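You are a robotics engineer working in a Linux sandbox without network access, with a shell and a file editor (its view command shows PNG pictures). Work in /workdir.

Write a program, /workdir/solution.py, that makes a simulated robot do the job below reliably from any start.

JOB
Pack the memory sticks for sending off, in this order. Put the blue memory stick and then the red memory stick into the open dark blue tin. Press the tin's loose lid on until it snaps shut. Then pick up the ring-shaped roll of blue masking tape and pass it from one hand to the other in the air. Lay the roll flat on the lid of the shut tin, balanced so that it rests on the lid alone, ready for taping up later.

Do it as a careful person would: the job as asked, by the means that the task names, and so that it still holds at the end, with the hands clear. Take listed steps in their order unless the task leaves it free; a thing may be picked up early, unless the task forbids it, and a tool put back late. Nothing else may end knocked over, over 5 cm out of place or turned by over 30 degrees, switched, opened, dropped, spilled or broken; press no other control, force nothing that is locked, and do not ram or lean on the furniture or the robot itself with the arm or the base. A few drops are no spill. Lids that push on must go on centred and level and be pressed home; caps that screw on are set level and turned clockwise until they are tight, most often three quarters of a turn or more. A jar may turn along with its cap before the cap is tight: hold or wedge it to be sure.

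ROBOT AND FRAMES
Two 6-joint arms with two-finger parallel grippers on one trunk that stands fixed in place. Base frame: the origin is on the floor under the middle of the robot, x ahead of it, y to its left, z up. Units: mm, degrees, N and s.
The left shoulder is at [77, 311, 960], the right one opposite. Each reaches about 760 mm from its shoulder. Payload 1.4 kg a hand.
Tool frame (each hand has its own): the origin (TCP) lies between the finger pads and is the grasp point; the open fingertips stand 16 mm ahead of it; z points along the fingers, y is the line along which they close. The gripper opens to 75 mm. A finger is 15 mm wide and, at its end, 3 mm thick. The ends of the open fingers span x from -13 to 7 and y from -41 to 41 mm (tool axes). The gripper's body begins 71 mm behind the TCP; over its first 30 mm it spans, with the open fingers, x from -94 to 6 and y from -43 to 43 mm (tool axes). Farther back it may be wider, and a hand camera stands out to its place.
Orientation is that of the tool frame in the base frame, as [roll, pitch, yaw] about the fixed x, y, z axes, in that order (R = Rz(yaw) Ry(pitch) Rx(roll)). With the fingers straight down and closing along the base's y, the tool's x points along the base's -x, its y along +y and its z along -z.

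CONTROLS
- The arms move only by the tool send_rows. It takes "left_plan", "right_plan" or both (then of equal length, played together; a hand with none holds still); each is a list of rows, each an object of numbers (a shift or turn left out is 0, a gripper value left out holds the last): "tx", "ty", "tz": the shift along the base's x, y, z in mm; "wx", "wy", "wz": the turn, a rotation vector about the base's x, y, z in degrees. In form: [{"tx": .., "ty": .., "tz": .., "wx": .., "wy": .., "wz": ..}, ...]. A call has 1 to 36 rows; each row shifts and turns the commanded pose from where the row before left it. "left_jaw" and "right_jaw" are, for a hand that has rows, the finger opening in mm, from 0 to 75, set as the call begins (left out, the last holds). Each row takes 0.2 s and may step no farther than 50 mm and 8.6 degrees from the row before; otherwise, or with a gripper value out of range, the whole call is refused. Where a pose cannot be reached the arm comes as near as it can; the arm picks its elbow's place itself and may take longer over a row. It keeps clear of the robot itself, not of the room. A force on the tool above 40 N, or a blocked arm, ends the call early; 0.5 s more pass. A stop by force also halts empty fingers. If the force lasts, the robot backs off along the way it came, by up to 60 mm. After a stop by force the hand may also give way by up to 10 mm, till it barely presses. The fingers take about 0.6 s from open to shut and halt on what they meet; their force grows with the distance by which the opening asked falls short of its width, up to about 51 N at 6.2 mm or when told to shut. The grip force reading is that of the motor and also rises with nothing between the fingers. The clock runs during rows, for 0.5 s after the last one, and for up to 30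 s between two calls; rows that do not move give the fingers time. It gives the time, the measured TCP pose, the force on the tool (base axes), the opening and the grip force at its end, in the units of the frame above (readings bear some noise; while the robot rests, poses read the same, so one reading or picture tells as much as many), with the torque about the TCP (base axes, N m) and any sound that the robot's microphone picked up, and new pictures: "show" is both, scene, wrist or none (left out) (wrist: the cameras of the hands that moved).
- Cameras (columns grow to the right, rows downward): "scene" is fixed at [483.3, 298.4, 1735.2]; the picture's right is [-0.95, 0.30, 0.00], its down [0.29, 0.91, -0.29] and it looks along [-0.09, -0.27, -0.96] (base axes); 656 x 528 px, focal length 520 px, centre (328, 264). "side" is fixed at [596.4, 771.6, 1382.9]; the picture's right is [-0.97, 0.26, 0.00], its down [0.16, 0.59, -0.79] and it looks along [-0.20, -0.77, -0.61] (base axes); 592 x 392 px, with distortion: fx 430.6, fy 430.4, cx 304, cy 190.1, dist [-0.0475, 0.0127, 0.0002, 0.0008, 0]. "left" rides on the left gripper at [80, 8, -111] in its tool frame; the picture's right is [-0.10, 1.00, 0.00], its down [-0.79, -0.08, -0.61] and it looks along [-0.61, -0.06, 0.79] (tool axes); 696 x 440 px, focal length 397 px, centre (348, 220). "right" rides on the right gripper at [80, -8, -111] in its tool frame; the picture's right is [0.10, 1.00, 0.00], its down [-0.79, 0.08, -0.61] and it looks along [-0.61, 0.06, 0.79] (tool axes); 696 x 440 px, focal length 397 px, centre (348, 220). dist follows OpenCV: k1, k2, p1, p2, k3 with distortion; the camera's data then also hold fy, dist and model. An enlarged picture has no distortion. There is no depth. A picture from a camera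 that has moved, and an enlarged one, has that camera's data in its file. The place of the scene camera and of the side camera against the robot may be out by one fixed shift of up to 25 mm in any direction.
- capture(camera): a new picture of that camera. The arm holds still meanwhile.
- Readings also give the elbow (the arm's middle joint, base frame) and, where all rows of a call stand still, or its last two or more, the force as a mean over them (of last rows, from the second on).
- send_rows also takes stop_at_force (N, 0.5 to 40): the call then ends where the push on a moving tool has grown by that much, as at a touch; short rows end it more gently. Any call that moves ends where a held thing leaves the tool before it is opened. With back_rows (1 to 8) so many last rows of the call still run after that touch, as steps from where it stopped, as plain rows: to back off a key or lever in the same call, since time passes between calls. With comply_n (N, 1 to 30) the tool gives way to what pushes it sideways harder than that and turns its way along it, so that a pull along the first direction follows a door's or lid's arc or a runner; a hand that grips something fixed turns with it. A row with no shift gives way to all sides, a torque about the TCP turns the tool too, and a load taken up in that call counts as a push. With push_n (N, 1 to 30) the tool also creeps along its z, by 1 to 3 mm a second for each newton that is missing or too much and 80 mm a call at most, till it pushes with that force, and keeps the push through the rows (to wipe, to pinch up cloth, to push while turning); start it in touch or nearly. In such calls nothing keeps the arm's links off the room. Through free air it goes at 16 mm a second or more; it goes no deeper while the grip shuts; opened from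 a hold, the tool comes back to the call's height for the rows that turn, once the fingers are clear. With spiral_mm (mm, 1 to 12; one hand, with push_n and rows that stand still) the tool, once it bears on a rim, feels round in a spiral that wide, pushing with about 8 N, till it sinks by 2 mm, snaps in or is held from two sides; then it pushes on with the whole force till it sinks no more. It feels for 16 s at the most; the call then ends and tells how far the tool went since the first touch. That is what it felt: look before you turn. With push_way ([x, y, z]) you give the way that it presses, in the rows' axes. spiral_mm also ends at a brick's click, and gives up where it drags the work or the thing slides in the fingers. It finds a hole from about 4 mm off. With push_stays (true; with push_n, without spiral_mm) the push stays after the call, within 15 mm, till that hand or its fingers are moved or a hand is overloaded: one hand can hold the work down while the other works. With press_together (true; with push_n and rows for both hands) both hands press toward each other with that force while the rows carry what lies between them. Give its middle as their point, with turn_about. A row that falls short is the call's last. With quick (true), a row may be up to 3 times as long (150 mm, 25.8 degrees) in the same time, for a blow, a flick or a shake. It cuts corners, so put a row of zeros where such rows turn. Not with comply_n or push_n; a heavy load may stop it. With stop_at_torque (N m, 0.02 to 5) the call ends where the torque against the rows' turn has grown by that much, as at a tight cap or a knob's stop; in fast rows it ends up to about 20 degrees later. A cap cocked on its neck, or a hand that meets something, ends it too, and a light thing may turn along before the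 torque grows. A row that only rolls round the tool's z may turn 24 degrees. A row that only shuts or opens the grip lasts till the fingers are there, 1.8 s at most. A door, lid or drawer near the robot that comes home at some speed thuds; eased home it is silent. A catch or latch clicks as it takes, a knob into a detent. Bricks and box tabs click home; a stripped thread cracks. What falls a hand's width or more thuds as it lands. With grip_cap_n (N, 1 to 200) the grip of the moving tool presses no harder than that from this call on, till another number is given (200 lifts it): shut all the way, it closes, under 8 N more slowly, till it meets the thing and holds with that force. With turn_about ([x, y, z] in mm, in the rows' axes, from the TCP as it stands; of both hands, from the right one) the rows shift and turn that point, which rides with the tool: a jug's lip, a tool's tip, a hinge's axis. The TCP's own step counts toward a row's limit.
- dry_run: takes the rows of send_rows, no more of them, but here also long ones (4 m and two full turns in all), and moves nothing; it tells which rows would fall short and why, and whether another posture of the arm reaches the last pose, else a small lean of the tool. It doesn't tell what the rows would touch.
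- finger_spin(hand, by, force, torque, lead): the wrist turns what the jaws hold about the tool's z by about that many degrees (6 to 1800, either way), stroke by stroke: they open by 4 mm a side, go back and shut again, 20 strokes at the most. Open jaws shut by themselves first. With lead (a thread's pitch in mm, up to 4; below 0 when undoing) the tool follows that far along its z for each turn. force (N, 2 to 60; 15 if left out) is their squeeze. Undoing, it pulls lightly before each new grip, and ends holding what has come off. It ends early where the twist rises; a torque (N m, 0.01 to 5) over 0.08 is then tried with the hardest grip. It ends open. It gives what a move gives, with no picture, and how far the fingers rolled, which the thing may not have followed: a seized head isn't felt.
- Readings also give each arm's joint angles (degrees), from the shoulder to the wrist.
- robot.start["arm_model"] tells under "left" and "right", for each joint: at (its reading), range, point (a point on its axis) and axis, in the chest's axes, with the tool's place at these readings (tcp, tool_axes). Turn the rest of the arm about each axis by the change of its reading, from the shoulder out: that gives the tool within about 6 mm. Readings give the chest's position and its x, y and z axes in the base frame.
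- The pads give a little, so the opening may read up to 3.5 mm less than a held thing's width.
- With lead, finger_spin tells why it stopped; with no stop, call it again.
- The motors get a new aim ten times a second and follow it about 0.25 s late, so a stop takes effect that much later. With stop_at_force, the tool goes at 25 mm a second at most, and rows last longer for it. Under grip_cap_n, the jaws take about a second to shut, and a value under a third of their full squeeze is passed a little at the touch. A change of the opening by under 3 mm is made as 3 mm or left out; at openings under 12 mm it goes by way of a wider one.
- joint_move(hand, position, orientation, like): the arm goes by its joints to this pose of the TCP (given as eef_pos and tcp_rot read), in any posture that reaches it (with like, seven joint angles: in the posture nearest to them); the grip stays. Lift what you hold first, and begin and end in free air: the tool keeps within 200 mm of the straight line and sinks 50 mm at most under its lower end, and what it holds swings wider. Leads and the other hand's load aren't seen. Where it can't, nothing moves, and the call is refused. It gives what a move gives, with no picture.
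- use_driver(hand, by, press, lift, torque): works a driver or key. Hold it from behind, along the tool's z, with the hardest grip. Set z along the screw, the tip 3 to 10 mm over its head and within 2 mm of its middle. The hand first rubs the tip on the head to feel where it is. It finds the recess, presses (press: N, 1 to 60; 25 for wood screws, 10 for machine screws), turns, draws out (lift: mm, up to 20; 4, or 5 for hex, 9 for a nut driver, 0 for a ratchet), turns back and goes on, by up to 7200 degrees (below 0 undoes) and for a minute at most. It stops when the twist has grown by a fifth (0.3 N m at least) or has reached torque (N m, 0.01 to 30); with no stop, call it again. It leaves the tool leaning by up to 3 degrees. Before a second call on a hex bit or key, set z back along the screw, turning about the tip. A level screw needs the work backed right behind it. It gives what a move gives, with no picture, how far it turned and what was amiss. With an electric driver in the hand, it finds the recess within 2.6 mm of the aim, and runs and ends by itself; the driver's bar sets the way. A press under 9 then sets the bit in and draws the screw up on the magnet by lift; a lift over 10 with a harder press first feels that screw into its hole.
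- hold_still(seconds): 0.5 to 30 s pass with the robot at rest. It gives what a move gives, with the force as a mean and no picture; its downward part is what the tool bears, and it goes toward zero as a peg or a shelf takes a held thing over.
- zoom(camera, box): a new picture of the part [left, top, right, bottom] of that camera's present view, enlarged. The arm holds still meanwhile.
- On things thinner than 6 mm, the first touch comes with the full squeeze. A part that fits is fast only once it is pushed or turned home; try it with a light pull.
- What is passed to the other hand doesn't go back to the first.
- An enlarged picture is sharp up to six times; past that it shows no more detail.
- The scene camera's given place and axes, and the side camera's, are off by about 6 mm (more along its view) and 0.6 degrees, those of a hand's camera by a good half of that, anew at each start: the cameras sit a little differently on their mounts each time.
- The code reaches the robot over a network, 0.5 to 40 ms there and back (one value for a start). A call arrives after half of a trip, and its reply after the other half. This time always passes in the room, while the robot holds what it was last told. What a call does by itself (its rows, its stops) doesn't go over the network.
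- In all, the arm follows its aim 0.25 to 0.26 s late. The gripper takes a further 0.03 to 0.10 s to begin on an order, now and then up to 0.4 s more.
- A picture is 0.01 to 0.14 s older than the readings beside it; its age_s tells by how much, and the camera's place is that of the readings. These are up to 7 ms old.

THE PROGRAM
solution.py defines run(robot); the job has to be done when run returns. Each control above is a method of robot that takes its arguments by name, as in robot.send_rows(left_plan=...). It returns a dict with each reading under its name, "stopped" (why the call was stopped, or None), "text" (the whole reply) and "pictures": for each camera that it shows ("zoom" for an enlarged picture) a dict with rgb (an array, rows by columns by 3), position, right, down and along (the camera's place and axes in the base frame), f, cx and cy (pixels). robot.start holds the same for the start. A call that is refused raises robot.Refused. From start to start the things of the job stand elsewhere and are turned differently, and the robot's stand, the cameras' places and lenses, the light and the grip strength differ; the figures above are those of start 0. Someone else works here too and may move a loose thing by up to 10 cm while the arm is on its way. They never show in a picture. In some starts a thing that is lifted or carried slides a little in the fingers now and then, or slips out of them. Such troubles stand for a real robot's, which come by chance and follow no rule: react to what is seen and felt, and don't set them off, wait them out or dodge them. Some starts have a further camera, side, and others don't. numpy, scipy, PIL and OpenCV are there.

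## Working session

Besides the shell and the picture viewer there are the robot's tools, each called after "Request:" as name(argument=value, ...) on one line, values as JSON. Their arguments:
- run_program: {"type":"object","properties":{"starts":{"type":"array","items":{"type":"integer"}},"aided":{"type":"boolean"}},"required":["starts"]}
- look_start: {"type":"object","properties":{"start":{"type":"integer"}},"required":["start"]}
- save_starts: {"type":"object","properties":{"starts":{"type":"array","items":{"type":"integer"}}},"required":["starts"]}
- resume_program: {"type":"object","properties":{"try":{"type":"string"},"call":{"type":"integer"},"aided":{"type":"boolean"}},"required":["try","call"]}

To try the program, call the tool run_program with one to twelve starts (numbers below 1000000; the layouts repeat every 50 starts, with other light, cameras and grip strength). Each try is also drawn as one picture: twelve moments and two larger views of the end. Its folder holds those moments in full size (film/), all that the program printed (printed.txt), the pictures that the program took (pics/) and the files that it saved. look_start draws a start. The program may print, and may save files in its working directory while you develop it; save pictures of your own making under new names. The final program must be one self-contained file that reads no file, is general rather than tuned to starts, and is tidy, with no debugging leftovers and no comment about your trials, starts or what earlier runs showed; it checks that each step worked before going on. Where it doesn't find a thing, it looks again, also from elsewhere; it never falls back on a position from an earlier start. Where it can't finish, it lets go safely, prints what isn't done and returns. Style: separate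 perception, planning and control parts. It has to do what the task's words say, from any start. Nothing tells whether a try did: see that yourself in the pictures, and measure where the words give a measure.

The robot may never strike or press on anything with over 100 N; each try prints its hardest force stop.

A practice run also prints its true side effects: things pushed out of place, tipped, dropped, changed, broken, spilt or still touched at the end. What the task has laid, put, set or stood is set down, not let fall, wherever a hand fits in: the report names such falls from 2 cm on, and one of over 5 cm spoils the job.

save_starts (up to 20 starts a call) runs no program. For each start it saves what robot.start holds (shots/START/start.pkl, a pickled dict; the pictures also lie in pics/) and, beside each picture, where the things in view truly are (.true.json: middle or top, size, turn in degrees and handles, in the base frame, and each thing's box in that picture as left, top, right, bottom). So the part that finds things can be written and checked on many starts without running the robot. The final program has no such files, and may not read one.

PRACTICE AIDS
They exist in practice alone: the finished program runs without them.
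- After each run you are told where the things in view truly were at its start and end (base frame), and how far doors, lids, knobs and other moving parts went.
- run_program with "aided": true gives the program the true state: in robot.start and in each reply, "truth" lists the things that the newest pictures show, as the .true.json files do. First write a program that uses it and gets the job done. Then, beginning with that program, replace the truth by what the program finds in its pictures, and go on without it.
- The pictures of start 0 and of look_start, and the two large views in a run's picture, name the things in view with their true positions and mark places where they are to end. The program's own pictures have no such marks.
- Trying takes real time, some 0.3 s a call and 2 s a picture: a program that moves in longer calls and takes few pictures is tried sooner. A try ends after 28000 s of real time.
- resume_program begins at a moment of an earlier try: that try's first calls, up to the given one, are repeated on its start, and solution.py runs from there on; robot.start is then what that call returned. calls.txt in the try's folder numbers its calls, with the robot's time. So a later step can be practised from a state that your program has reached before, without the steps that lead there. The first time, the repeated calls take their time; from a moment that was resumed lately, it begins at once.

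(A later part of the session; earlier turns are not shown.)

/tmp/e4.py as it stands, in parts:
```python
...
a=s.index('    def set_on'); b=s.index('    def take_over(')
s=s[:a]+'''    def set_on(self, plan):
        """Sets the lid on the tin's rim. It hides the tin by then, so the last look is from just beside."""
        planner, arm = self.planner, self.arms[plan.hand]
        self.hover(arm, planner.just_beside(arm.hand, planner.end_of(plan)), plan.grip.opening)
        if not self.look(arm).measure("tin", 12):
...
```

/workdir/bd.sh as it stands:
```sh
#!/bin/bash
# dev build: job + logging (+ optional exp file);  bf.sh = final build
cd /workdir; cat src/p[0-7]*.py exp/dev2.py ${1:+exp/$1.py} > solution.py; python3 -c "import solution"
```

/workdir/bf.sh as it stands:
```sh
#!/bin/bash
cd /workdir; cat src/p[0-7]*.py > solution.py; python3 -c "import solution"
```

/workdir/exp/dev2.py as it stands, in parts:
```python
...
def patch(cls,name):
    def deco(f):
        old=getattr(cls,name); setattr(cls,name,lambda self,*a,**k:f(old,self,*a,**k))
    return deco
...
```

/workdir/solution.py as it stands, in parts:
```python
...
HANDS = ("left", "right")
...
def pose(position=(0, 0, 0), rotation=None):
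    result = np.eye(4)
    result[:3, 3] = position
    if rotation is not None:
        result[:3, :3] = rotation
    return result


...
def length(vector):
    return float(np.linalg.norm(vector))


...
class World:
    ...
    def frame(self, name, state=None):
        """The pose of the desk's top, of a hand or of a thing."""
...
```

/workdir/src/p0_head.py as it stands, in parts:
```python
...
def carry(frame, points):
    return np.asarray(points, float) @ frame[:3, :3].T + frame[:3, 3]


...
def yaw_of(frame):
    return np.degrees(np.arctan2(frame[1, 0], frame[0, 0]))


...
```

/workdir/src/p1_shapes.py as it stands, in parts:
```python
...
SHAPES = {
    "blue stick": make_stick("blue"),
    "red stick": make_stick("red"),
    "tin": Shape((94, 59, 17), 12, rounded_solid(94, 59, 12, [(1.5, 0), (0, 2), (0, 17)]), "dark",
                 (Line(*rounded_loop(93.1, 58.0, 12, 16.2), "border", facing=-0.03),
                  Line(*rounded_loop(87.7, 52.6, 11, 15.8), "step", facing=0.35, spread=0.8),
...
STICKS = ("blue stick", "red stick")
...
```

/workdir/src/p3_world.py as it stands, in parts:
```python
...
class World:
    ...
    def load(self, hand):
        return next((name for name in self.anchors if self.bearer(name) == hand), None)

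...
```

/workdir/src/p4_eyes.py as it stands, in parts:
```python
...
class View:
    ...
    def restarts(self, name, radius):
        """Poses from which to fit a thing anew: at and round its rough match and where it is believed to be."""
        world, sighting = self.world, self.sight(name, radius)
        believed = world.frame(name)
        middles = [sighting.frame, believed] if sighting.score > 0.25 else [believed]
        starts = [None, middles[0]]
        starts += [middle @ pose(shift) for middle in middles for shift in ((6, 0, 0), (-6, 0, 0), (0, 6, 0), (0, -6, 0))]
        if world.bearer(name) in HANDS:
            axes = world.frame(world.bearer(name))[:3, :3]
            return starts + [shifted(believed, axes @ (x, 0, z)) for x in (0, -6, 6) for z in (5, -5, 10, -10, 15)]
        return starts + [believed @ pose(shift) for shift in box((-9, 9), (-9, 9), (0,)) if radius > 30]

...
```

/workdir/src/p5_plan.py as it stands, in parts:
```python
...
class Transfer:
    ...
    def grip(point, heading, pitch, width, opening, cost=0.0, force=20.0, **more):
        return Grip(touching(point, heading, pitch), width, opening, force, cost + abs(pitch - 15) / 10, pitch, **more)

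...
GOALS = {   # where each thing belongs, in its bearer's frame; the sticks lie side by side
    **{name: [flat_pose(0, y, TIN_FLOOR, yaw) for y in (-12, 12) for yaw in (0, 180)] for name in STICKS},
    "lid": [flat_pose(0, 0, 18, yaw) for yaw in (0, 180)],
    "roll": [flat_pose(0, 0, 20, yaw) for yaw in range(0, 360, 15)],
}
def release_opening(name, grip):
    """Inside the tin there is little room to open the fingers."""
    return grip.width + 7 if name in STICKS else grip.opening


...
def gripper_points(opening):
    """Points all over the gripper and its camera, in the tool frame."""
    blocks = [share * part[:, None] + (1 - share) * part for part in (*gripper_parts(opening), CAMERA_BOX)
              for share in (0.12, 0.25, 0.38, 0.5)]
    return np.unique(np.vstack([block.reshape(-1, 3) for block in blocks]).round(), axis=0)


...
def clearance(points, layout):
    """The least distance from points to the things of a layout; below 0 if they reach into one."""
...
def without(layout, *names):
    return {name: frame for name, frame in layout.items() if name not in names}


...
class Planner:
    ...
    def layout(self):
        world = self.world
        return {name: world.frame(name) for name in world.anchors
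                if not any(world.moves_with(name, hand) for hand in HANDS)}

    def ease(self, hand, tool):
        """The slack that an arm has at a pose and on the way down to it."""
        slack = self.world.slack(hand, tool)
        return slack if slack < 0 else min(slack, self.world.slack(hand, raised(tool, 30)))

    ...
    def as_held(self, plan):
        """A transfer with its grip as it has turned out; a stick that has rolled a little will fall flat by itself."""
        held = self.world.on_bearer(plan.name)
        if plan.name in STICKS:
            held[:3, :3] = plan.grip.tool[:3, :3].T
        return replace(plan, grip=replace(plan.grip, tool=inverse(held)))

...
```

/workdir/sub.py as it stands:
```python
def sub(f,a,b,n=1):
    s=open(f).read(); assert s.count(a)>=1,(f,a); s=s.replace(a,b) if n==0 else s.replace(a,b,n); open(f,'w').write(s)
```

Request:
run_program(starts=[11,3,4,5,6], aided=true)

```text
start 11: the program ran to its end; ended at 259 s after 140 calls; force stops 0; side effects: none; picture: runs/029_start11/film.png
truly, at the start (base frame, mm): memory stick middle [500.0, 98.0, 754.0], turned 0.0 degrees; tin middle [489.0, -4.0, 758.0], turned 11.0 degrees; memory stick middle [510.0, -262.0, 754.0], turned 0.0 degrees; masking tape middle [432.0, 243.0, 762.0], turned 64.0 degrees; tin lid middle [510.0, -180.0, 751.0], turned 0.0 degrees; patch lead plug middle [685.0, 110.0, 756.0], turned 112.0 degrees; patch lead plug middle [685.0, 0.0, 756.0], turned -112.0 degrees; field recorder stop key middle [700.0, 246.0, 790.0], slid to -0.0 (shut 0.0, open 2.0)
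truly, at the end (base frame, mm): memory stick middle [492.0, 7.0, 758.0], turned -79.0 degrees; tin middle [493.0, -2.0, 758.0], turned 11.0 degrees; memory stick middle [490.0, -16.0, 758.0], turned 101.0 degrees; masking tape middle [491.0, -2.0, 783.0], turned 88.0 degrees; tin lid middle [493.0, -2.0, 769.0], turned 11.0 degrees
truly, parts that move: field recorder stop key slides from 0 (shut) to 2 (open) mm: -0 at the start, -0 to -0 on the way, -0 at the end; recorder level wheel turns from 0 (shut) to 270 (open) degrees: 135 at the start, 135 to 135 on the way, 135 at the end; top pedestal drawer slides from 0 (shut) to 455 (open) mm: 0 at the start, 0 to 0 on the way, 0 at the end; field recorder record key slides from 0 (shut) to 2 (open) mm: -0 at the start, -0 to -0 on the way, -0 at the end; recorder power switch slides from 0 (shut) to 8 (open) mm: 0 at the start, 0 to 0 on the way, 0 at the end; test key slides from 0 (shut) to 2 (open) mm: -0 at the start, -0 to -0 on the way, -0 at the end
Trouble: the held thing left the tool.
Trouble: the red stick has slipped out of the right hand.
END calls 140 clock 258.7 real 568

start 3: the program ran to its end; ended at 313 s after 171 calls; force stops 0; side effects: none; picture: runs/029_start3/film.png
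truly, at the start (base frame, mm): memory stick middle [500.0, 148.0, 754.0], turned 0.0 degrees; tin middle [503.0, -34.0, 758.0], turned 48.0 degrees; memory stick middle [510.0, -212.0, 754.0], turned 0.0 degrees; masking tape middle [440.0, 331.0, 762.0], turned 178.0 degrees; tin lid middle [510.0, -130.0, 751.0], turned 0.0 degrees; patch lead plug middle [685.0, 160.0, 756.0], turned 112.0 degrees; patch lead plug middle [685.0, 50.0, 756.0], turned -112.0 degrees; field recorder stop key middle [700.0, 296.0, 790.0], slid to -0.0 (shut 0.0, open 2.0); field recorder record key middle [700.0, 328.0, 790.0], slid to -0.0 (shut 0.0, open 2.0); recorder level wheel middle [720.0, 266.0, 771.0], turned to 135.0 degrees (shut 0.0, open 270.0); recorder power switch middle [702.0, 372.0, 792.0], slid to 0.0 (shut 0.0, open 8.0); patch lead middle [724.0, 107.0, 753.0]
truly, at the end (base frame, mm): memory stick middle [492.0, -9.0, 758.0], turned -41.0 degrees; tin middle [502.0, -18.0, 758.0], turned 48.0 degrees; memory stick middle [510.0, -26.0, 758.0], turned 139.0 degrees; masking tape middle [501.0, -20.0, 783.0], turned -161.0 degrees; tin lid middle [502.0, -18.0, 769.0], turned 48.0 degrees
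truly, parts that move: field recorder stop key slides from 0 (shut) to 2 (open) mm: -0 at the start, -0 to -0 on the way, -0 at the end; field recorder record key slides from 0 (shut) to 2 (open) mm: -0 at the start, -0 to -0 on the way, -0 at the end; recorder level wheel turns from 0 (shut) to 270 (open) degrees: 135 at the start, 135 to 135 on the way, 135 at the end; recorder power switch slides from 0 (shut) to 8 (open) mm: 0 at the start, 0 to 0 on the way, 0 at the end; top pedestal drawer slides from 0 (shut) to 455 (open) mm: 0 at the start, 0 to 0 on the way, 0 at the end; test key slides from 0 (shut) to 2 (open) mm: -0 at the start, -0 to -0 on the way, -0 at the end; tester switch turns from -12 (shut) to 12 (open) degrees: -12 at the start, -12 to -12 on the way, -12 at the end; copy station switch turns from -12 (shut) to 12 (open) degrees: -12 at the start, -12 to -12 on the way, -12 at the end
Trouble: the held thing left the tool.
Trouble: the red stick has slipped out of the right hand.
END calls 171 clock 313.2 real 717

start 4: the program ran to its end; ended at 285 s after 160 calls; force stops 0; side effects: none; picture: runs/029_start4/film.png
truly, at the start (base frame, mm): memory stick middle [550.0, 98.0, 754.0], turned 0.0 degrees; tin middle [475.0, -27.0, 758.0], turned 77.0 degrees; memory stick middle [560.0, -262.0, 754.0], turned 0.0 degrees; masking tape middle [616.0, 254.0, 762.0], turned -3.0 degrees; tin lid middle [560.0, -180.0, 751.0], turned 0.0 degrees
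truly, at the end (base frame, mm): memory stick middle [468.0, -24.0, 758.0], turned -13.0 degrees; tin middle [477.0, -27.0, 758.0], turned 77.0 degrees; memory stick middle [487.0, -30.0, 758.0], turned -13.0 degrees; masking tape middle [473.0, -31.0, 783.0], turned 11.0 degrees; tin lid middle [477.0, -27.0, 769.0], turned 77.0 degrees
truly, parts that move: top pedestal drawer slides from 0 (shut) to 455 (open) mm: 0 at the start, 0 to 0 on the way, 0 at the end; recorder level wheel turns from 0 (shut) to 270 (open) degrees: 135 at the start, 135 to 135 on the way, 135 at the end; field recorder stop key slides from 0 (shut) to 2 (open) mm: -0 at the start, -0 to -0 on the way, -0 at the end; field recorder record key slides from 0 (shut) to 2 (open) mm: -0 at the start, -0 to -0 on the way, -0 at the end; recorder power switch slides from 0 (shut) to 8 (open) mm: 0 at the start, 0 to 0 on the way, 0 at the end; middle pedestal drawer slides from 0 (shut) to 455 (open) mm: 0 at the start, 0 to 0 on the way, 0 at the end
Trouble: the held thing left the tool.
Trouble: the red stick has slipped out of the right hand.
Trouble: the roll is not under the hand.
END calls 160 clock 285.2 real 651

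start 5: the program ran to its end; ended at 296 s after 162 calls; force stops 0; side effects: none; picture: runs/029_start5/film.png
truly, at the start (base frame, mm): memory stick middle [500.0, 148.0, 754.0], turned 0.0 degrees; tin middle [501.0, -54.0, 758.0], turned 157.0 degrees; memory stick middle [510.0, -212.0, 754.0], turned 0.0 degrees; masking tape middle [415.0, 338.0, 762.0], turned -28.0 degrees; tin lid middle [510.0, -130.0, 751.0], turned 0.0 degrees; patch lead plug middle [685.0, 160.0, 756.0], turned 112.0 degrees; field recorder stop key middle [700.0, 296.0, 790.0], slid to -0.0 (shut 0.0, open 2.0); patch lead plug middle [685.0, 50.0, 756.0], turned -112.0 degrees; field recorder record key middle [700.0, 328.0, 790.0], slid to -0.0 (shut 0.0, open 2.0); recorder level wheel middle [720.0, 266.0, 771.0], turned to 135.0 degrees (shut 0.0, open 270.0); recorder power switch middle [702.0, 372.0, 792.0], slid to 0.0 (shut 0.0, open 8.0); patch lead middle [724.0, 107.0, 753.0]
truly, at the end (base frame, mm): memory stick middle [468.0, -23.0, 758.0], turned -112.0 degrees; tin middle [463.0, -36.0, 758.0], turned 158.0 degrees; memory stick middle [456.0, -49.0, 758.0], turned -113.0 degrees; masking tape middle [463.0, -39.0, 783.0], turned -13.0 degrees; tin lid middle [463.0, -36.0, 769.0], turned -22.0 degrees
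truly, parts that move: field recorder stop key slides from 0 (shut) to 2 (open) mm: -0 at the start, -0 to -0 on the way, -0 at the end; field recorder record key slides from 0 (shut) to 2 (open) mm: -0 at the start, -0 to -0 on the way, -0 at the end; recorder level wheel turns from 0 (shut) to 270 (open) degrees: 135 at the start, 135 to 135 on the way, 135 at the end; recorder power switch slides from 0 (shut) to 8 (open) mm: 0 at the start, 0 to 0 on the way, 0 at the end; top pedestal drawer slides from 0 (shut) to 455 (open) mm: 0 at the start, 0 to 0 on the way, 0 at the end; middle pedestal drawer slides from 0 (shut) to 455 (open) mm: 0 at the start, 0 to 0 on the way, 0 at the end
Trouble: the held thing left the tool.
Trouble: the red stick has slipped out of the right hand.
END calls 162 clock 296.2 real 666

start 6: the program ran to its end; ended at 248 s after 158 calls; force stops 0; side effects: none; picture: runs/029_start6/film.png
truly, at the start (base frame, mm): memory stick middle [500.0, 48.0, 754.0], turned 0.0 degrees; tin middle [427.0, -104.0, 758.0], turned -58.0 degrees; memory stick middle [510.0, -312.0, 754.0], turned 0.0 degrees; masking tape middle [515.0, 201.0, 762.0], turned -172.0 degrees; tin lid middle [510.0, -230.0, 751.0], turned 0.0 degrees; memory card middle [670.0, 417.0, 772.0], turned -90.0 degrees; memory card middle [670.0, 451.0, 772.0], turned -90.0 degrees; memory card middle [670.0, 383.0, 772.0], turned -90.0 degrees; card rack middle [670.0, 400.0, 759.0], turned -90.0 degrees; memory card middle [670.0, 349.0, 772.0], turned -90.0 degrees; patch lead plug middle [685.0, -50.0, 756.0], turned -112.0 degrees; solid state drive middle [644.0, 630.0, 808.0], turned -90.0 degrees
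truly, at the end (base frame, mm): memory stick middle [437.0, -96.0, 758.0], turned 31.0 degrees; tin middle [427.0, -97.0, 758.0], turned -59.0 degrees; memory stick middle [416.0, -108.0, 758.0], turned 30.0 degrees; masking tape middle [425.0, -99.0, 783.0], turned -150.0 degrees; tin lid middle [427.0, -97.0, 769.0], turned -59.0 degrees
truly, parts that move: top pedestal drawer slides from 0 (shut) to 455 (open) mm: 0 at the start, 0 to 0 on the way, 0 at the end; recorder level wheel turns from 0 (shut) to 270 (open) degrees: 135 at the start, 135 to 135 on the way, 135 at the end; field recorder stop key slides from 0 (shut) to 2 (open) mm: -0 at the start, -0 to -0 on the way, -0 at the end; field recorder record key slides from 0 (shut) to 2 (open) mm: -0 at the start, -0 to -0 on the way, -0 at the end; recorder power switch slides from 0 (shut) to 8 (open) mm: 0 at the start, 0 to 0 on the way, 0 at the end; middle pedestal drawer slides from 0 (shut) to 455 (open) mm: 0 at the start, 0 to 0 on the way, 0 at the end; tester switch turns from -12 (shut) to 12 (open) degrees: -12 at the start, -12 to -12 on the way, -12 at the end; test key slides from 0 (shut) to 2 (open) mm: -0 at the start, -0 to -0 on the way, -0 at the end
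Trouble: the held thing left the tool.
Trouble: the red stick has slipped out of the right hand.
END calls 158 clock 248.4 real 561
```

```bash
cd /workdir; ./bf.sh; wc -l solution.py; awk 'length>120{print FILENAME":"FNR": "$0}' src/*.py; python3 - <<'E'
import ast,re,collections
src=open('/workdir/solution.py').read(); t=ast.parse(src)
defs=[]
for n in ast.walk(t):
    if isinstance(n,(ast.FunctionDef,ast.ClassDef)): defs.append(n.name)
    if isinstance(n,ast.Name) and isinstance(n.ctx,ast.Store): defs.append(n.id)
    if isinstance(n,ast.Attribute) and isinstance(n.ctx,ast.Store): defs.append(n.attr)
used=collections.Counter([n.id for n in ast.walk(t) if isinstance(n,ast.Name) and isinstance(n.ctx,ast.Load)]+[n.attr for n in ast.walk(t) if isinstance(n,ast.Attribute) and isinstance(n.ctx,ast.Load)])
print('unused',sorted({d for d in defs if not used[d]}))
for f in ast.walk(t):
    if isinstance(f,ast.FunctionDef):
        loads={n.id for n in ast.walk(f) if isinstance(n,ast.Name) and isinstance(n.ctx,ast.Load)}
        st={n.id for n in ast.walk(f) if isinstance(n,ast.Name) and isinstance(n.ctx,ast.Store)}|{a.arg for a in f.args.args}
        if st-loads-{'_','self'}: print(f.name,st-loads-{'_','self'})
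E
grep -nE "open\(|import |print\(|truth|start [0-9]|trial|earlier" solution.py
```

```text
1817 solution.py
src/p4_eyes.py:130:         starts += [middle @ pose(shift) for middle in middles for shift in ((6, 0, 0), (-6, 0, 0), (0, 6, 0), (0, -6, 0))]
src/p5_plan.py:180:             options += [replace(take, then=lay, merit=take.merit + lay.merit + abs(take.grip.pitch - lay.grip.pitch) / 4)
src/p5_plan.py:312:         return min(HANDS, key=lambda hand: length((self.world.frame(name)[:3, 3] - self.world.kinematics[hand].base)[:2]))
unused ['_', '__init__']
6:import functools
7:import itertools
8:from dataclasses import dataclass, replace
10:import cv2
11:import numpy as np
12:from scipy.spatial.transform import Rotation
233:def lid_print(z):
250:                 lid_print(3), outline=False),
252:                      (*lid_print(20), Line(*rounded_loop(95.6, 60.6, 13, 19.2), "border", facing=-0.03, spread=0.3)),
1798:            print(f"Trouble: {trouble}.")
1813:            print(f"Not done: {self.STEPS[name]}.")
```

```bash
cd /workdir; cat > /tmp/e.py <<'E'
from sub import sub
sub('src/p4_eyes.py','''        starts = [None, middles[0]]
        starts += [middle @ pose(shift) for middle in middles for shift in ((6, 0, 0), (-6, 0, 0), (0, 6, 0), (0, -6, 0))]
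''','''        steps = (6, 0, 0), (-6, 0, 0), (0, 6, 0), (0, -6, 0)
        starts = [None, middles[0]] + [middle @ pose(step) for middle in middles for step in steps]
''')
sub('src/p5_plan.py','''            options += [replace(take, then=lay, merit=take.merit + lay.merit + abs(take.grip.pitch - lay.grip.pitch) / 4)
                        for take in takes for lay in lays if lay]
''','''            for take, lay in itertools.product(takes, filter(None, lays)):
                merit = take.merit + lay.merit + abs(take.grip.pitch - lay.grip.pitch) / 4
                options.append(replace(take, then=lay, merit=merit))
''')
sub('src/p5_plan.py','''        return min(HANDS, key=lambda hand: length((self.world.frame(name)[:3, 3] - self.world.kinematics[hand].base)[:2]))
''','''        place = self.world.frame(name)[:2, 3]
        return min(HANDS, key=lambda hand: length(place - self.world.kinematics[hand].base[:2]))
''')
E
PYTHONPATH=. python3 /tmp/e.py; ./bf.sh; awk 'length>120' solution.py | wc -l; cp solution.py final_v1.py; md5sum solution.py
```

```text
0
96ecd370ad6ce0625e11050b04904d00  solution.py
```

Request:
run_program(starts=[30,31,32,33,34,35,36,37,38,39])

```text
start 30: the program ran to its end; ended at 240 s after 147 calls; force stops 0; side effects: none; picture: runs/030_start30/film.png
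truly, at the start (base frame, mm): memory stick middle [550.0, 48.0, 754.0], turned 0.0 degrees; tin middle [449.0, -150.0, 758.0], turned 46.0 degrees; memory stick middle [560.0, -312.0, 754.0], turned 0.0 degrees; masking tape middle [488.0, 228.0, 762.0], turned 0.0 degrees; tin lid middle [560.0, -230.0, 751.0], turned 0.0 degrees
truly, at the end (base frame, mm): memory stick middle [442.0, -144.0, 758.0], turned -46.0 degrees; tin middle [450.0, -150.0, 758.0], turned 44.0 degrees; memory stick middle [454.0, -161.0, 758.0], turned -47.0 degrees; masking tape middle [446.0, -153.0, 783.0], turned 12.0 degrees; tin lid middle [450.0, -150.0, 769.0], turned 46.0 degrees
truly, parts that move: top pedestal drawer slides from 0 (shut) to 455 (open) mm: 0 at the start, 0 to 0 on the way, 0 at the end; field recorder stop key slides from 0 (shut) to 2 (open) mm: -0 at the start, -0 to -0 on the way, -0 at the end; recorder level wheel turns from 0 (shut) to 270 (open) degrees: 135 at the start, 135 to 135 on the way, 135 at the end; field recorder record key slides from 0 (shut) to 2 (open) mm: -0 at the start, -0 to -0 on the way, -0 at the end; recorder power switch slides from 0 (shut) to 8 (open) mm: 0 at the start, 0 to 0 on the way, 0 at the end

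start 31: the program ran to its end; ended at 208 s after 125 calls; force stops 0; side effects: none; picture: runs/030_start31/film.png
truly, at the start (base frame, mm): memory stick middle [450.0, 98.0, 754.0], turned 0.0 degrees; tin middle [404.0, -75.0, 758.0], turned 30.0 degrees; memory stick middle [460.0, -262.0, 754.0], turned 0.0 degrees; masking tape middle [450.0, 342.0, 762.0], turned 86.0 degrees; tin lid middle [460.0, -180.0, 751.0], turned 0.0 degrees; memory card middle [620.0, 433.0, 772.0], turned -90.0 degrees; memory card middle [620.0, 467.0, 772.0], turned -90.0 degrees; memory card middle [620.0, 399.0, 772.0], turned -90.0 degrees; memory card middle [620.0, 501.0, 772.0], turned -90.0 degrees; card rack middle [620.0, 450.0, 759.0], turned -90.0 degrees; solid state drive middle [594.0, 680.0, 808.0], turned -90.0 degrees; patch lead plug middle [635.0, 0.0, 756.0], turned -112.0 degrees; recorder power switch middle [652.0, 322.0, 792.0], slid to 0.0 (shut 0.0, open 8.0)
truly, at the end (base frame, mm): memory stick middle [397.0, -62.0, 758.0], turned -60.0 degrees; tin middle [406.0, -75.0, 758.0], turned 31.0 degrees; memory stick middle [408.0, -87.0, 758.0], turned 120.0 degrees; masking tape middle [405.0, -78.0, 783.0], turned 117.0 degrees; tin lid middle [406.0, -75.0, 769.0], turned 31.0 degrees; memory card middle [620.0, 467.0, 772.0], turned -90.0 degrees; memory card middle [620.0, 433.0, 772.0], turned -90.0 degrees; memory card middle [620.0, 399.0, 772.0], turned -90.0 degrees; card rack middle [620.0, 450.0, 759.0], turned -90.0 degrees; solid state drive middle [594.0, 680.0, 808.0], turned -90.0 degrees
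truly, parts that move: recorder power switch slides from 0 (shut) to 8 (open) mm: 0 at the start, 0 to 0 on the way, 0 at the end; top pedestal drawer slides from 0 (shut) to 455 (open) mm: 0 at the start, 0 to 0 on the way, 0 at the end; field recorder stop key slides from 0 (shut) to 2 (open) mm: -0 at the start, -0 to -0 on the way, -0 at the end; recorder level wheel turns from 0 (shut) to 270 (open) degrees: 135 at the start, 135 to 135 on the way, 135 at the end; field recorder record key slides from 0 (shut) to 2 (open) mm: -0 at the start, -0 to -0 on the way, -0 at the end; test key slides from 0 (shut) to 2 (open) mm: -0 at the start, -0 to -0 on the way, -0 at the end

start 32: the program ran to its end; ended at 235 s after 138 calls; force stops 0; side effects: none; picture: runs/030_start32/film.png
truly, at the start (base frame, mm): memory stick middle [450.0, 148.0, 754.0], turned 0.0 degrees; tin middle [388.0, -23.0, 758.0], turned -149.0 degrees; memory stick middle [460.0, -212.0, 754.0], turned 0.0 degrees; masking tape middle [447.0, 379.0, 762.0], turned -118.0 degrees; tin lid middle [460.0, -130.0, 751.0], turned 0.0 degrees; patch lead plug middle [635.0, 50.0, 756.0], turned -112.0 degrees; memory card middle [620.0, 483.0, 772.0], turned -90.0 degrees; memory card middle [620.0, 449.0, 772.0], turned -90.0 degrees; memory card middle [620.0, 517.0, 772.0], turned -90.0 degrees; memory card middle [620.0, 551.0, 772.0], turned -90.0 degrees; card rack middle [620.0, 500.0, 759.0], turned -90.0 degrees
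truly, at the end (base frame, mm): memory stick middle [383.0, -9.0, 758.0], turned -59.0 degrees; tin middle [392.0, -22.0, 758.0], turned -148.0 degrees; memory stick middle [396.0, -34.0, 758.0], turned 121.0 degrees; masking tape middle [389.0, -24.0, 783.0], turned -90.0 degrees; tin lid middle [392.0, -22.0, 769.0], turned 32.0 degrees; memory card middle [620.0, 449.0, 772.0], turned -90.0 degrees; memory card middle [620.0, 483.0, 772.0], turned -90.0 degrees; memory card middle [620.0, 517.0, 772.0], turned -90.0 degrees; card rack middle [620.0, 500.0, 759.0], turned -90.0 degrees; memory card middle [620.0, 551.0, 772.0], turned -90.0 degrees
truly, parts that move: top pedestal drawer slides from 0 (shut) to 455 (open) mm: 0 at the start, 0 to 0 on the way, 0 at the end; field recorder stop key slides from 0 (shut) to 2 (open) mm: -0 at the start, -0 to -0 on the way, -0 at the end; recorder level wheel turns from 0 (shut) to 270 (open) degrees: 135 at the start, 135 to 135 on the way, 135 at the end; field recorder record key slides from 0 (shut) to 2 (open) mm: -0 at the start, -0 to -0 on the way, -0 at the end; recorder power switch slides from 0 (shut) to 8 (open) mm: 0 at the start, 0 to 0 on the way, 0 at the end; test key slides from 0 (shut) to 2 (open) mm: -0 at the start, -0 to -0 on the way, -0 at the end

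start 33: the program ran to its end; ended at 226 s after 132 calls; force stops 0; side effects: none; picture: runs/030_start33/film.png
truly, at the start (base frame, mm): memory stick middle [500.0, 98.0, 754.0], turned 0.0 degrees; tin middle [479.0, -31.0, 758.0], turned 84.0 degrees; memory stick middle [510.0, -262.0, 754.0], turned 0.0 degrees; masking tape middle [528.0, 250.0, 762.0], turned 26.0 degrees; tin lid middle [510.0, -180.0, 751.0], turned 0.0 degrees; patch lead plug middle [685.0, 110.0, 756.0], turned 112.0 degrees; patch lead plug middle [685.0, 0.0, 756.0], turned -112.0 degrees; field recorder stop key middle [700.0, 246.0, 790.0], slid to -0.0 (shut 0.0, open 2.0); field recorder record key middle [700.0, 278.0, 790.0], slid to -0.0 (shut 0.0, open 2.0)
truly, at the end (base frame, mm): memory stick middle [466.0, -32.0, 758.0], turned -5.0 degrees; tin middle [478.0, -33.0, 758.0], turned 85.0 degrees; memory stick middle [493.0, -33.0, 758.0], turned -4.0 degrees; masking tape middle [474.0, -36.0, 783.0], turned 54.0 degrees; tin lid middle [478.0, -33.0, 769.0], turned 85.0 degrees
truly, parts that move: field recorder stop key slides from 0 (shut) to 2 (open) mm: -0 at the start, -0 to -0 on the way, -0 at the end; field recorder record key slides from 0 (shut) to 2 (open) mm: -0 at the start, -0 to -0 on the way, -0 at the end; recorder level wheel turns from 0 (shut) to 270 (open) degrees: 135 at the start, 135 to 135 on the way, 135 at the end; top pedestal drawer slides from 0 (shut) to 455 (open) mm: 0 at the start, 0 to 0 on the way, 0 at the end; recorder power switch slides from 0 (shut) to 8 (open) mm: 0 at the start, 0 to 0 on the way, 0 at the end; test key slides from 0 (shut) to 2 (open) mm: -0 at the start, -0 to -0 on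 the way, -0 at the end

start 34: the program ran to its end; ended at 248 s after 139 calls; force stops 0; side effects: none; picture: runs/030_start34/film.png
truly, at the start (base frame, mm): memory stick middle [550.0, 98.0, 754.0], turned 0.0 degrees; tin middle [455.0, -127.0, 758.0], turned 37.0 degrees; memory stick middle [560.0, -262.0, 754.0], turned 0.0 degrees; masking tape middle [537.0, 240.0, 762.0], turned 136.0 degrees; tin lid middle [560.0, -180.0, 751.0], turned 0.0 degrees
truly, at the end (base frame, mm): memory stick middle [460.0, -138.0, 758.0], turned -53.0 degrees; tin middle [455.0, -127.0, 758.0], turned 38.0 degrees; memory stick middle [447.0, -118.0, 758.0], turned -53.0 degrees; masking tape middle [457.0, -129.0, 783.0], turned 151.0 degrees; tin lid middle [455.0, -127.0, 769.0], turned 37.0 degrees
truly, parts that move: top pedestal drawer slides from 0 (shut) to 455 (open) mm: 0 at the start, 0 to 0 on the way, 0 at the end; field recorder stop key slides from 0 (shut) to 2 (open) mm: -0 at the start, -0 to -0 on the way, -0 at the end; recorder level wheel turns from 0 (shut) to 270 (open) degrees: 135 at the start, 135 to 135 on the way, 135 at the end; field recorder record key slides from 0 (shut) to 2 (open) mm: -0 at the start, -0 to -0 on the way, -0 at the end; recorder power switch slides from 0 (shut) to 8 (open) mm: 0 at the start, 0 to 0 on the way, 0 at the end
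Trouble: the roll cannot be put in its place as it is held.

start 35: the program ran to its end; ended at 225 s after 135 calls; force stops 0; side effects: none; picture: runs/030_start35/film.png
truly, at the start (base frame, mm): memory stick middle [450.0, 98.0, 754.0], turned 0.0 degrees; tin middle [369.0, -71.0, 758.0], turned -7.0 degrees; memory stick middle [460.0, -262.0, 754.0], turned 0.0 degrees; masking tape middle [358.0, 188.0, 762.0], turned 4.0 degrees; tin lid middle [460.0, -180.0, 751.0], turned 0.0 degrees; memory card middle [620.0, 433.0, 772.0], turned -90.0 degrees; memory card middle [620.0, 467.0, 772.0], turned -90.0 degrees; memory card middle [620.0, 399.0, 772.0], turned -90.0 degrees; memory card middle [620.0, 501.0, 772.0], turned -90.0 degrees; card rack middle [620.0, 450.0, 759.0], turned -90.0 degrees; recorder power switch middle [652.0, 322.0, 792.0], slid to 0.0 (shut 0.0, open 8.0); solid state drive middle [594.0, 680.0, 808.0], turned -90.0 degrees; patch lead plug middle [635.0, 0.0, 756.0], turned -112.0 degrees; field recorder record key middle [650.0, 278.0, 790.0], slid to -0.0 (shut 0.0, open 2.0); field recorder stop key middle [650.0, 246.0, 790.0], slid to -0.0 (shut 0.0, open 2.0)
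truly, at the end (base frame, mm): memory stick middle [370.0, -57.0, 758.0], turned -98.0 degrees; tin middle [371.0, -70.0, 758.0], turned -9.0 degrees; memory stick middle [366.0, -83.0, 758.0], turned 81.0 degrees; masking tape middle [371.0, -71.0, 783.0], turned 25.0 degrees; tin lid middle [371.0, -70.0, 769.0], turned -8.0 degrees; memory card middle [620.0, 467.0, 772.0], turned -90.0 degrees; memory card middle [620.0, 433.0, 772.0], turned -90.0 degrees; memory card middle [620.0, 501.0, 772.0], turned -90.0 degrees; memory card middle [620.0, 399.0, 772.0], turned -90.0 degrees; card rack middle [620.0, 450.0, 759.0], turned -90.0 degrees
truly, parts that move: recorder power switch slides from 0 (shut) to 8 (open) mm: 0 at the start, 0 to 0 on the way, 0 at the end; field recorder record key slides from 0 (shut) to 2 (open) mm: -0 at the start, -0 to -0 on the way, -0 at the end; field recorder stop key slides from 0 (shut) to 2 (open) mm: -0 at the start, -0 to -0 on the way, -0 at the end; top pedestal drawer slides from 0 (shut) to 455 (open) mm: 0 at the start, 0 to 0 on the way, 0 at the end; recorder level wheel turns from 0 (shut) to 270 (open) degrees: 135 at the start, 135 to 135 on the way, 135 at the end; test key slides from 0 (shut) to 2 (open) mm: -0 at the start, -0 to -0 on the way, -0 at the end

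start 36: the program ran to its end; ended at 197 s after 117 calls; force stops 0; side effects: none; picture: runs/030_start36/film.png
truly, at the start (base frame, mm): memory stick middle [500.0, 98.0, 754.0], turned 0.0 degrees; tin middle [521.0, -87.0, 758.0], turned -3.0 degrees; memory stick middle [510.0, -262.0, 754.0], turned 0.0 degrees; masking tape middle [518.0, 306.0, 762.0], turned 105.0 degrees; tin lid middle [510.0, -180.0, 751.0], turned 0.0 degrees; patch lead plug middle [685.0, 0.0, 756.0], turned -112.0 degrees
truly, at the end (base frame, mm): memory stick middle [519.0, -100.0, 758.0], turned 86.0 degrees; tin middle [520.0, -85.0, 758.0], turned -3.0 degrees; memory stick middle [521.0, -74.0, 758.0], turned 86.0 degrees; masking tape middle [519.0, -87.0, 783.0], turned 130.0 degrees; tin lid middle [520.0, -85.0, 769.0], turned -3.0 degrees
truly, parts that move: top pedestal drawer slides from 0 (shut) to 455 (open) mm: 0 at the start, 0 to 0 on the way, 0 at the end; recorder level wheel turns from 0 (shut) to 270 (open) degrees: 135 at the start, 135 to 135 on the way, 135 at the end; field recorder stop key slides from 0 (shut) to 2 (open) mm: -0 at the start, -0 to -0 on the way, -0 at the end; field recorder record key slides from 0 (shut) to 2 (open) mm: -0 at the start, -0 to -0 on the way, -0 at the end; test key slides from 0 (shut) to 2 (open) mm: -0 at the start, -0 to -0 on the way, -0 at the end; recorder power switch slides from 0 (shut) to 8 (open) mm: 0 at the start, 0 to 0 on the way, 0 at the end; middle pedestal drawer slides from 0 (shut) to 455 (open) mm: 0 at the start, 0 to 0 on the way, 0 at the end

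start 37: the program ran to its end; ended at 203 s after 115 calls; force stops 0; side effects: none; picture: runs/030_start37/film.png
truly, at the start (base frame, mm): memory stick middle [500.0, 98.0, 754.0], turned 0.0 degrees; tin middle [426.0, -41.0, 758.0], turned 51.0 degrees; memory stick middle [510.0, -262.0, 754.0], turned 0.0 degrees; masking tape middle [415.0, 247.0, 762.0], turned 92.0 degrees; tin lid middle [510.0, -180.0, 751.0], turned 0.0 degrees; patch lead plug middle [685.0, 0.0, 756.0], turned -112.0 degrees; memory card middle [670.0, 467.0, 772.0], turned -90.0 degrees; memory card middle [670.0, 433.0, 772.0], turned -90.0 degrees; memory card middle [670.0, 501.0, 772.0], turned -90.0 degrees; memory card middle [670.0, 399.0, 772.0], turned -90.0 degrees; card rack middle [670.0, 450.0, 759.0], turned -90.0 degrees
truly, at the end (base frame, mm): memory stick middle [415.0, -39.0, 758.0], turned -39.0 degrees; tin middle [425.0, -43.0, 758.0], turned 51.0 degrees; memory stick middle [434.0, -54.0, 758.0], turned -39.0 degrees; masking tape middle [423.0, -43.0, 783.0], turned 125.0 degrees; tin lid middle [425.0, -43.0, 769.0], turned 51.0 degrees
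truly, parts that move: top pedestal drawer slides from 0 (shut) to 455 (open) mm: 0 at the start, 0 to 0 on the way, 0 at the end; recorder level wheel turns from 0 (shut) to 270 (open) degrees: 135 at the start, 135 to 135 on the way, 135 at the end; field recorder stop key slides from 0 (shut) to 2 (open) mm: -0 at the start, -0 to -0 on the way, -0 at the end; field recorder record key slides from 0 (shut) to 2 (open) mm: -0 at the start, -0 to -0 on the way, -0 at the end; recorder power switch slides from 0 (shut) to 8 (open) mm: 0 at the start, 0 to 0 on the way, 0 at the end

start 38: the program ran to its end; ended at 244 s after 136 calls; force stops 0; side effects: none; picture: runs/030_start38/film.png
truly, at the start (base frame, mm): memory stick middle [500.0, 98.0, 754.0], turned 0.0 degrees; tin middle [544.0, -61.0, 758.0], turned -62.0 degrees; memory stick middle [510.0, -262.0, 754.0], turned 0.0 degrees; masking tape middle [525.0, 205.0, 762.0], turned -98.0 degrees; tin lid middle [510.0, -180.0, 751.0], turned 0.0 degrees; memory card middle [670.0, 433.0, 772.0], turned -90.0 degrees; memory card middle [670.0, 467.0, 772.0], turned -90.0 degrees; memory card middle [670.0, 399.0, 772.0], turned -90.0 degrees; memory card middle [670.0, 501.0, 772.0], turned -90.0 degrees; card rack middle [670.0, 450.0, 759.0], turned -90.0 degrees
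truly, at the end (base frame, mm): memory stick middle [532.0, -60.0, 758.0], turned 9.0 degrees; tin middle [543.0, -57.0, 758.0], turned -81.0 degrees; memory stick middle [553.0, -57.0, 758.0], turned 9.0 degrees; masking tape middle [539.0, -59.0, 783.0], turned -78.0 degrees; tin lid middle [543.0, -57.0, 769.0], turned 99.0 degrees
truly, parts that move: top pedestal drawer slides from 0 (shut) to 455 (open) mm: 0 at the start, 0 to 0 on the way, 0 at the end; recorder level wheel turns from 0 (shut) to 270 (open) degrees: 135 at the start, 135 to 135 on the way, 135 at the end; field recorder stop key slides from 0 (shut) to 2 (open) mm: -0 at the start, -0 to -0 on the way, -0 at the end; field recorder record key slides from 0 (shut) to 2 (open) mm: -0 at the start, -0 to -0 on the way, -0 at the end; recorder power switch slides from 0 (shut) to 8 (open) mm: 0 at the start, 0 to 0 on the way, 0 at the end; test key slides from 0 (shut) to 2 (open) mm: -0 at the start, -0 to -0 on the way, -0 at the end; tester switch turns from -12 (shut) to 12 (open) degrees: -12 at the start, -12 to -12 on the way, -12 at the end; middle pedestal drawer slides from 0 (shut) to 455 (open) mm: 0 at the start, 0 to 0 on the way, 0 at the end

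start 39: the program ran to its end; ended at 213 s after 126 calls; force stops 0; side effects: none; picture: runs/030_start39/film.png
truly, at the start (base frame, mm): memory stick middle [500.0, 98.0, 754.0], turned 0.0 degrees; tin middle [439.0, -53.0, 758.0], turned 121.0 degrees; memory stick middle [510.0, -262.0, 754.0], turned 0.0 degrees; masking tape middle [454.0, 326.0, 762.0], turned -166.0 degrees; tin lid middle [510.0, -180.0, 751.0], turned 0.0 degrees; patch lead plug middle [685.0, 0.0, 756.0], turned -112.0 degrees
truly, at the end (base frame, mm): memory stick middle [432.0, -64.0, 758.0], turned 31.0 degrees; tin middle [444.0, -60.0, 758.0], turned 121.0 degrees; memory stick middle [454.0, -54.0, 758.0], turned 31.0 degrees; masking tape middle [441.0, -61.0, 783.0], turned -135.0 degrees; tin lid middle [444.0, -60.0, 769.0], turned 121.0 degrees
truly, parts that move: top pedestal drawer slides from 0 (shut) to 455 (open) mm: 0 at the start, 0 to 0 on the way, 0 at the end; recorder level wheel turns from 0 (shut) to 270 (open) degrees: 135 at the start, 135 to 135 on the way, 135 at the end; field recorder stop key slides from 0 (shut) to 2 (open) mm: -0 at the start, -0 to -0 on the way, -0 at the end; field recorder record key slides from 0 (shut) to 2 (open) mm: -0 at the start, -0 to -0 on the way, -0 at the end; recorder power switch slides from 0 (shut) to 8 (open) mm: 0 at the start, 0 to 0 on the way, 0 at the end
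```

View /workdir/runs/030_start34/film.png

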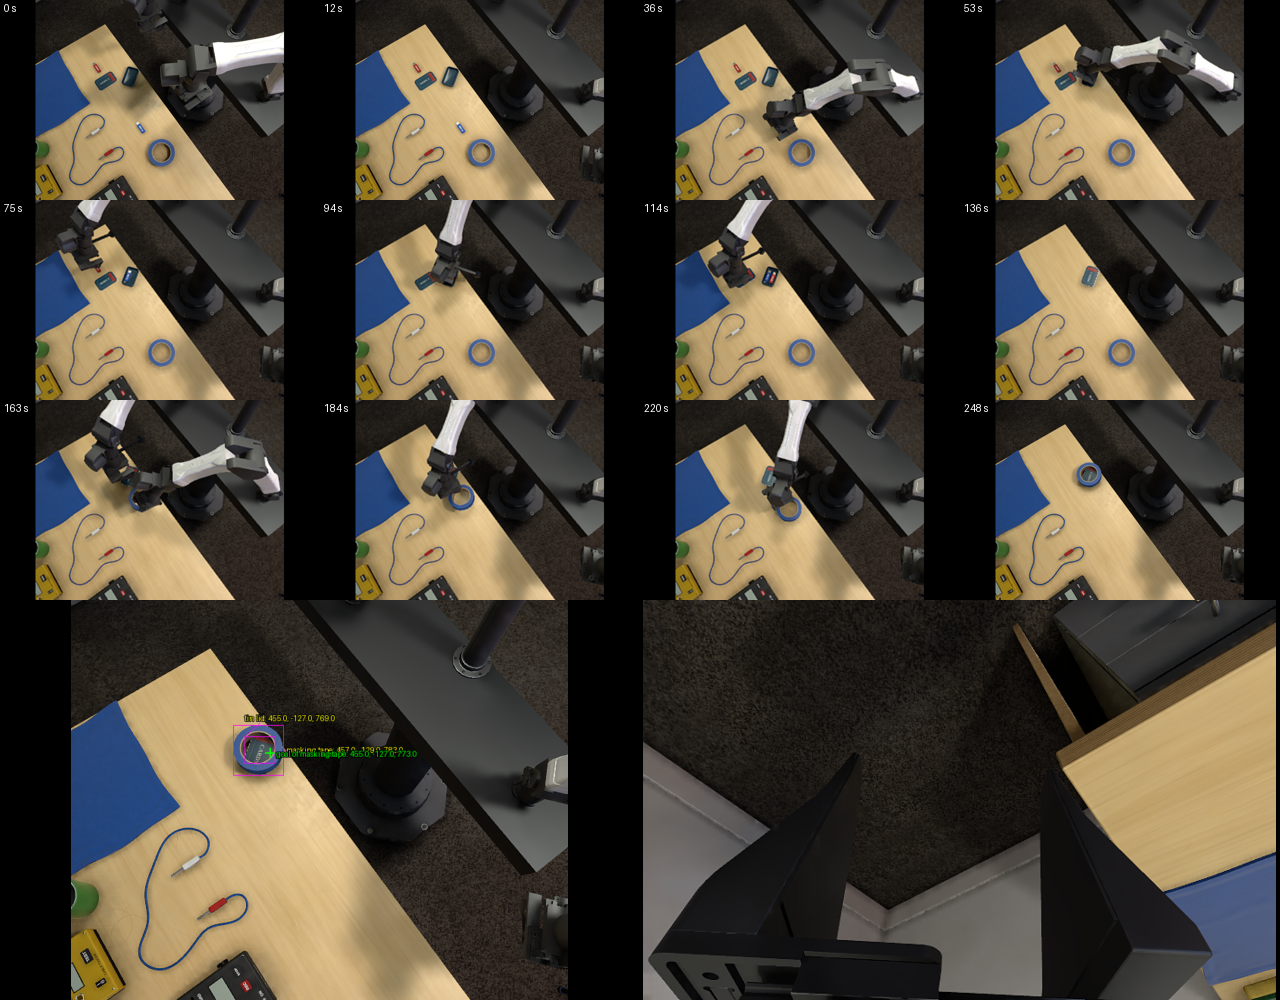

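```bash
cd /workdir; ls runs/030_start34; ls runs/030_start34/film; tail -42 runs/030_start34/calls.txt | cut -c1-150; grep -c -i snap runs/030_start3*/calls.txt
```

```text
calls.txt
film
film.png
pics
printed.txt
solution.py
00_0s.png
01_12s.png
02_36s.png
03_53s.png
04_75s.png
05_94s.png
06_114s.png
07_136s.png
08_163s.png
09_184s.png
10_220s.png
11_248s.png
98 176.9 s send_rows
99 179.5 s send_rows
100 184.1 s send_rows
101 184.1 s capture
102 186.0 s send_rows
103 186.0 s capture
104 187.6 s send_rows
105 187.6 s capture
106 189.8 s send_rows
107 191.5 s send_rows
108 191.6 s capture
109 193.0 s send_rows
110 194.8 s send_rows
111 194.8 s capture
112 197.1 s send_rows
113 198.7 s send_rows
114 200.6 s send_rows
115 201.9 s send_rows
116 207.9 s send_rows
117 215.7 s send_rows
118 215.7 s capture
119 218.4 s send_rows
120 220.0 s send_rows
121 220.0 s capture
122 222.3 s send_rows
123 224.7 s send_rows
124 226.6 s send_rows
125 226.7 s capture
126 229.2 s send_rows
127 229.2 s capture
128 231.8 s send_rows
129 233.2 s send_rows
130 233.2 s capture
131 234.6 s send_rows
132 236.0 s send_rows
133 236.0 s capture
134 238.1 s send_rows
135 239.7 s send_rows
136 241.6 s send_rows
137 243.4 s send_rows
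138 243.4 s capture
139 248.0 s send_rows
runs/030_start30/calls.txt:0
runs/030_start31/calls.txt:0
runs/030_start32/calls.txt:0
runs/030_start33/calls.txt:0
runs/030_start34/calls.txt:0
runs/030_start35/calls.txt:0
runs/030_start36/calls.txt:0
runs/030_start37/calls.txt:0
runs/030_start38/calls.txt:0
runs/030_start39/calls.txt:0
```

```bash
cd /workdir; ls runs/030_start34/pics | grep png | tail -22 | tr '\n' ' '; python3 - <<'E'
import cv2,glob,numpy as np
fs=[f for f in sorted(glob.glob('/workdir/runs/030_start34/pics/*.png')) if 88<=int(f.split('/')[-1][:3])<=130]
print([f.split('/')[-1] for f in fs])
ims=[]
for f in fs[:16]:
    im=cv2.resize(cv2.imread(f),(348,220)); cv2.putText(im,f.split('/')[-1][:-4],(4,16),0,0.55,(0,255,255),2); ims.append(im)
while len(ims)%4: ims.append(0*ims[0])
cv2.imwrite('/tmp/m.png',np.vstack([np.hstack(ims[i:i+4]) for i in range(0,len(ims),4)]))
E
```

```text
081_right.png 084_right.png 086_right.png 096_left.png 100_left.png 105_left.png 107_left.png 111_right.png 113_right.png 115_right.png 124_right.png 126_right.png 128_right.png 131_right.png 135_right.png 143_right.png 147_right.png 151_right.png 153_right.png 157_right.png 160_right.png 165_right.png ['096_left.png', '100_left.png', '105_left.png', '107_left.png', '111_right.png', '113_right.png', '115_right.png', '124_right.png', '126_right.png', '128_right.png']
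```

View /tmp/m.png

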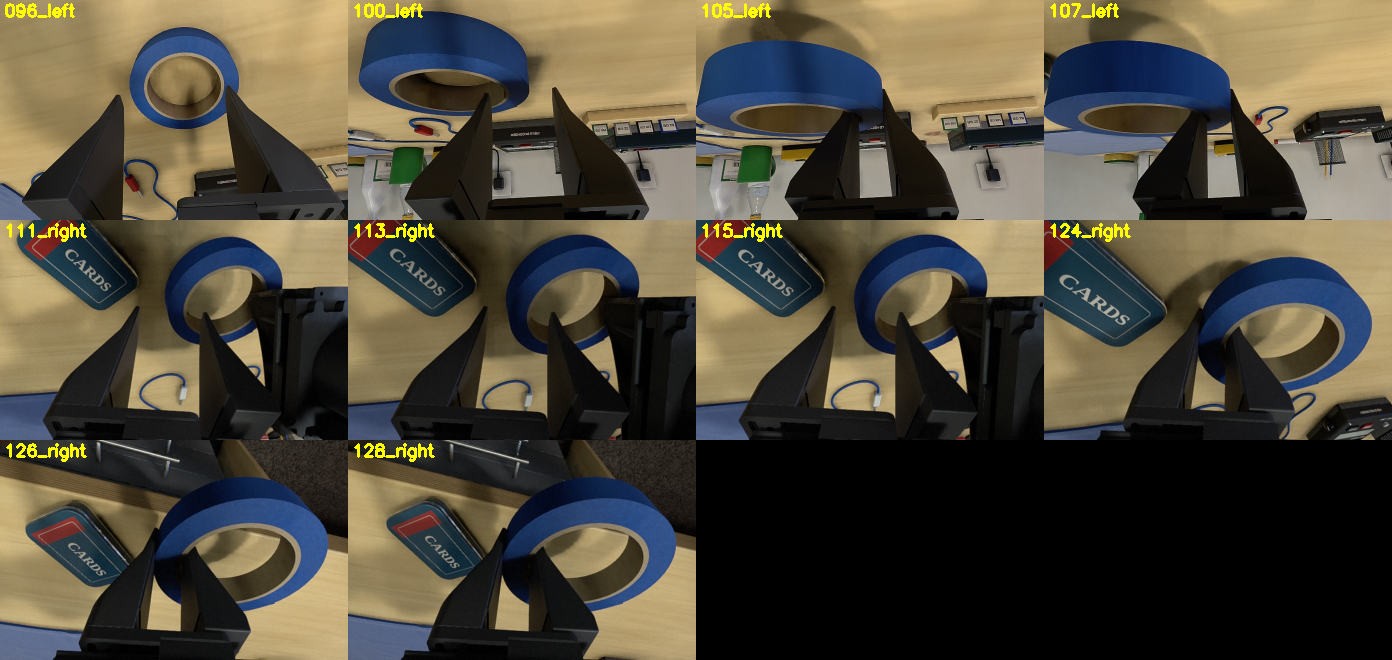

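```bash
cd /workdir; cat > exp/e34.py <<'E'

@patch(Worker,'aim')
def _(old,self,plan):
    try: return old(self,plan)
    except StepFailed:
        P,W=self.planner,self.world
        if plan.bearer in W.anchors and W.load(plan.hand):
            h=P.as_held(plan); L=P.layout(); base=L[plan.bearer]
            for g in GOALS[plan.name]:
                tool=base@g@h.grip.tool; e=P.ease(h.hand,tool)
                if e>-5: print('   WHY',round(yaw_of(g)),'ease',round(e,1),'room',round(clearance(carry(tool,gripper_points(release_opening(h.name,h.grip))),L),1),round(clearance(carry(base@g,SHAPES[h.name].body),without(L,plan.bearer,*STICKS)),1),{k:round(clearance(carry(base@g,SHAPES[h.name].body),{k:v}),1) for k,v in L.items()})
        raise
E
./bd.sh e34
```

```text
(no output)
```

Request:
run_program(starts=[34], aided=true)

```text
start 34: the program ran to its end; ended at 267 s after 174 calls; force stops 0; side effects: none; picture: runs/031_start34/film.png
truly, at the start (base frame, mm): memory stick middle [550.0, 98.0, 754.0], turned 0.0 degrees; tin middle [455.0, -127.0, 758.0], turned 37.0 degrees; memory stick middle [560.0, -262.0, 754.0], turned 0.0 degrees; masking tape middle [537.0, 240.0, 762.0], turned 136.0 degrees; tin lid middle [560.0, -180.0, 751.0], turned 0.0 degrees
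truly, at the end (base frame, mm): memory stick middle [462.0, -128.0, 758.0], turned -54.0 degrees; tin middle [458.0, -117.0, 758.0], turned 37.0 degrees; memory stick middle [447.0, -112.0, 758.0], turned -54.0 degrees; masking tape middle [460.0, -120.0, 783.0], turned 150.0 degrees; tin lid middle [458.0, -117.0, 769.0], turned 37.0 degrees
truly, parts that move: top pedestal drawer slides from 0 (shut) to 455 (open) mm: 0 at the start, 0 to 0 on the way, 0 at the end; field recorder stop key slides from 0 (shut) to 2 (open) mm: -0 at the start, -0 to -0 on the way, -0 at the end; recorder level wheel turns from 0 (shut) to 270 (open) degrees: 135 at the start, 135 to 135 on the way, 135 at the end; field recorder record key slides from 0 (shut) to 2 (open) mm: -0 at the start, -0 to -0 on the way, -0 at the end; recorder power switch slides from 0 (shut) to 8 (open) mm: 0 at the start, 0 to 0 on the way, 0 at the end
END calls 174 clock 266.7 real 793
```

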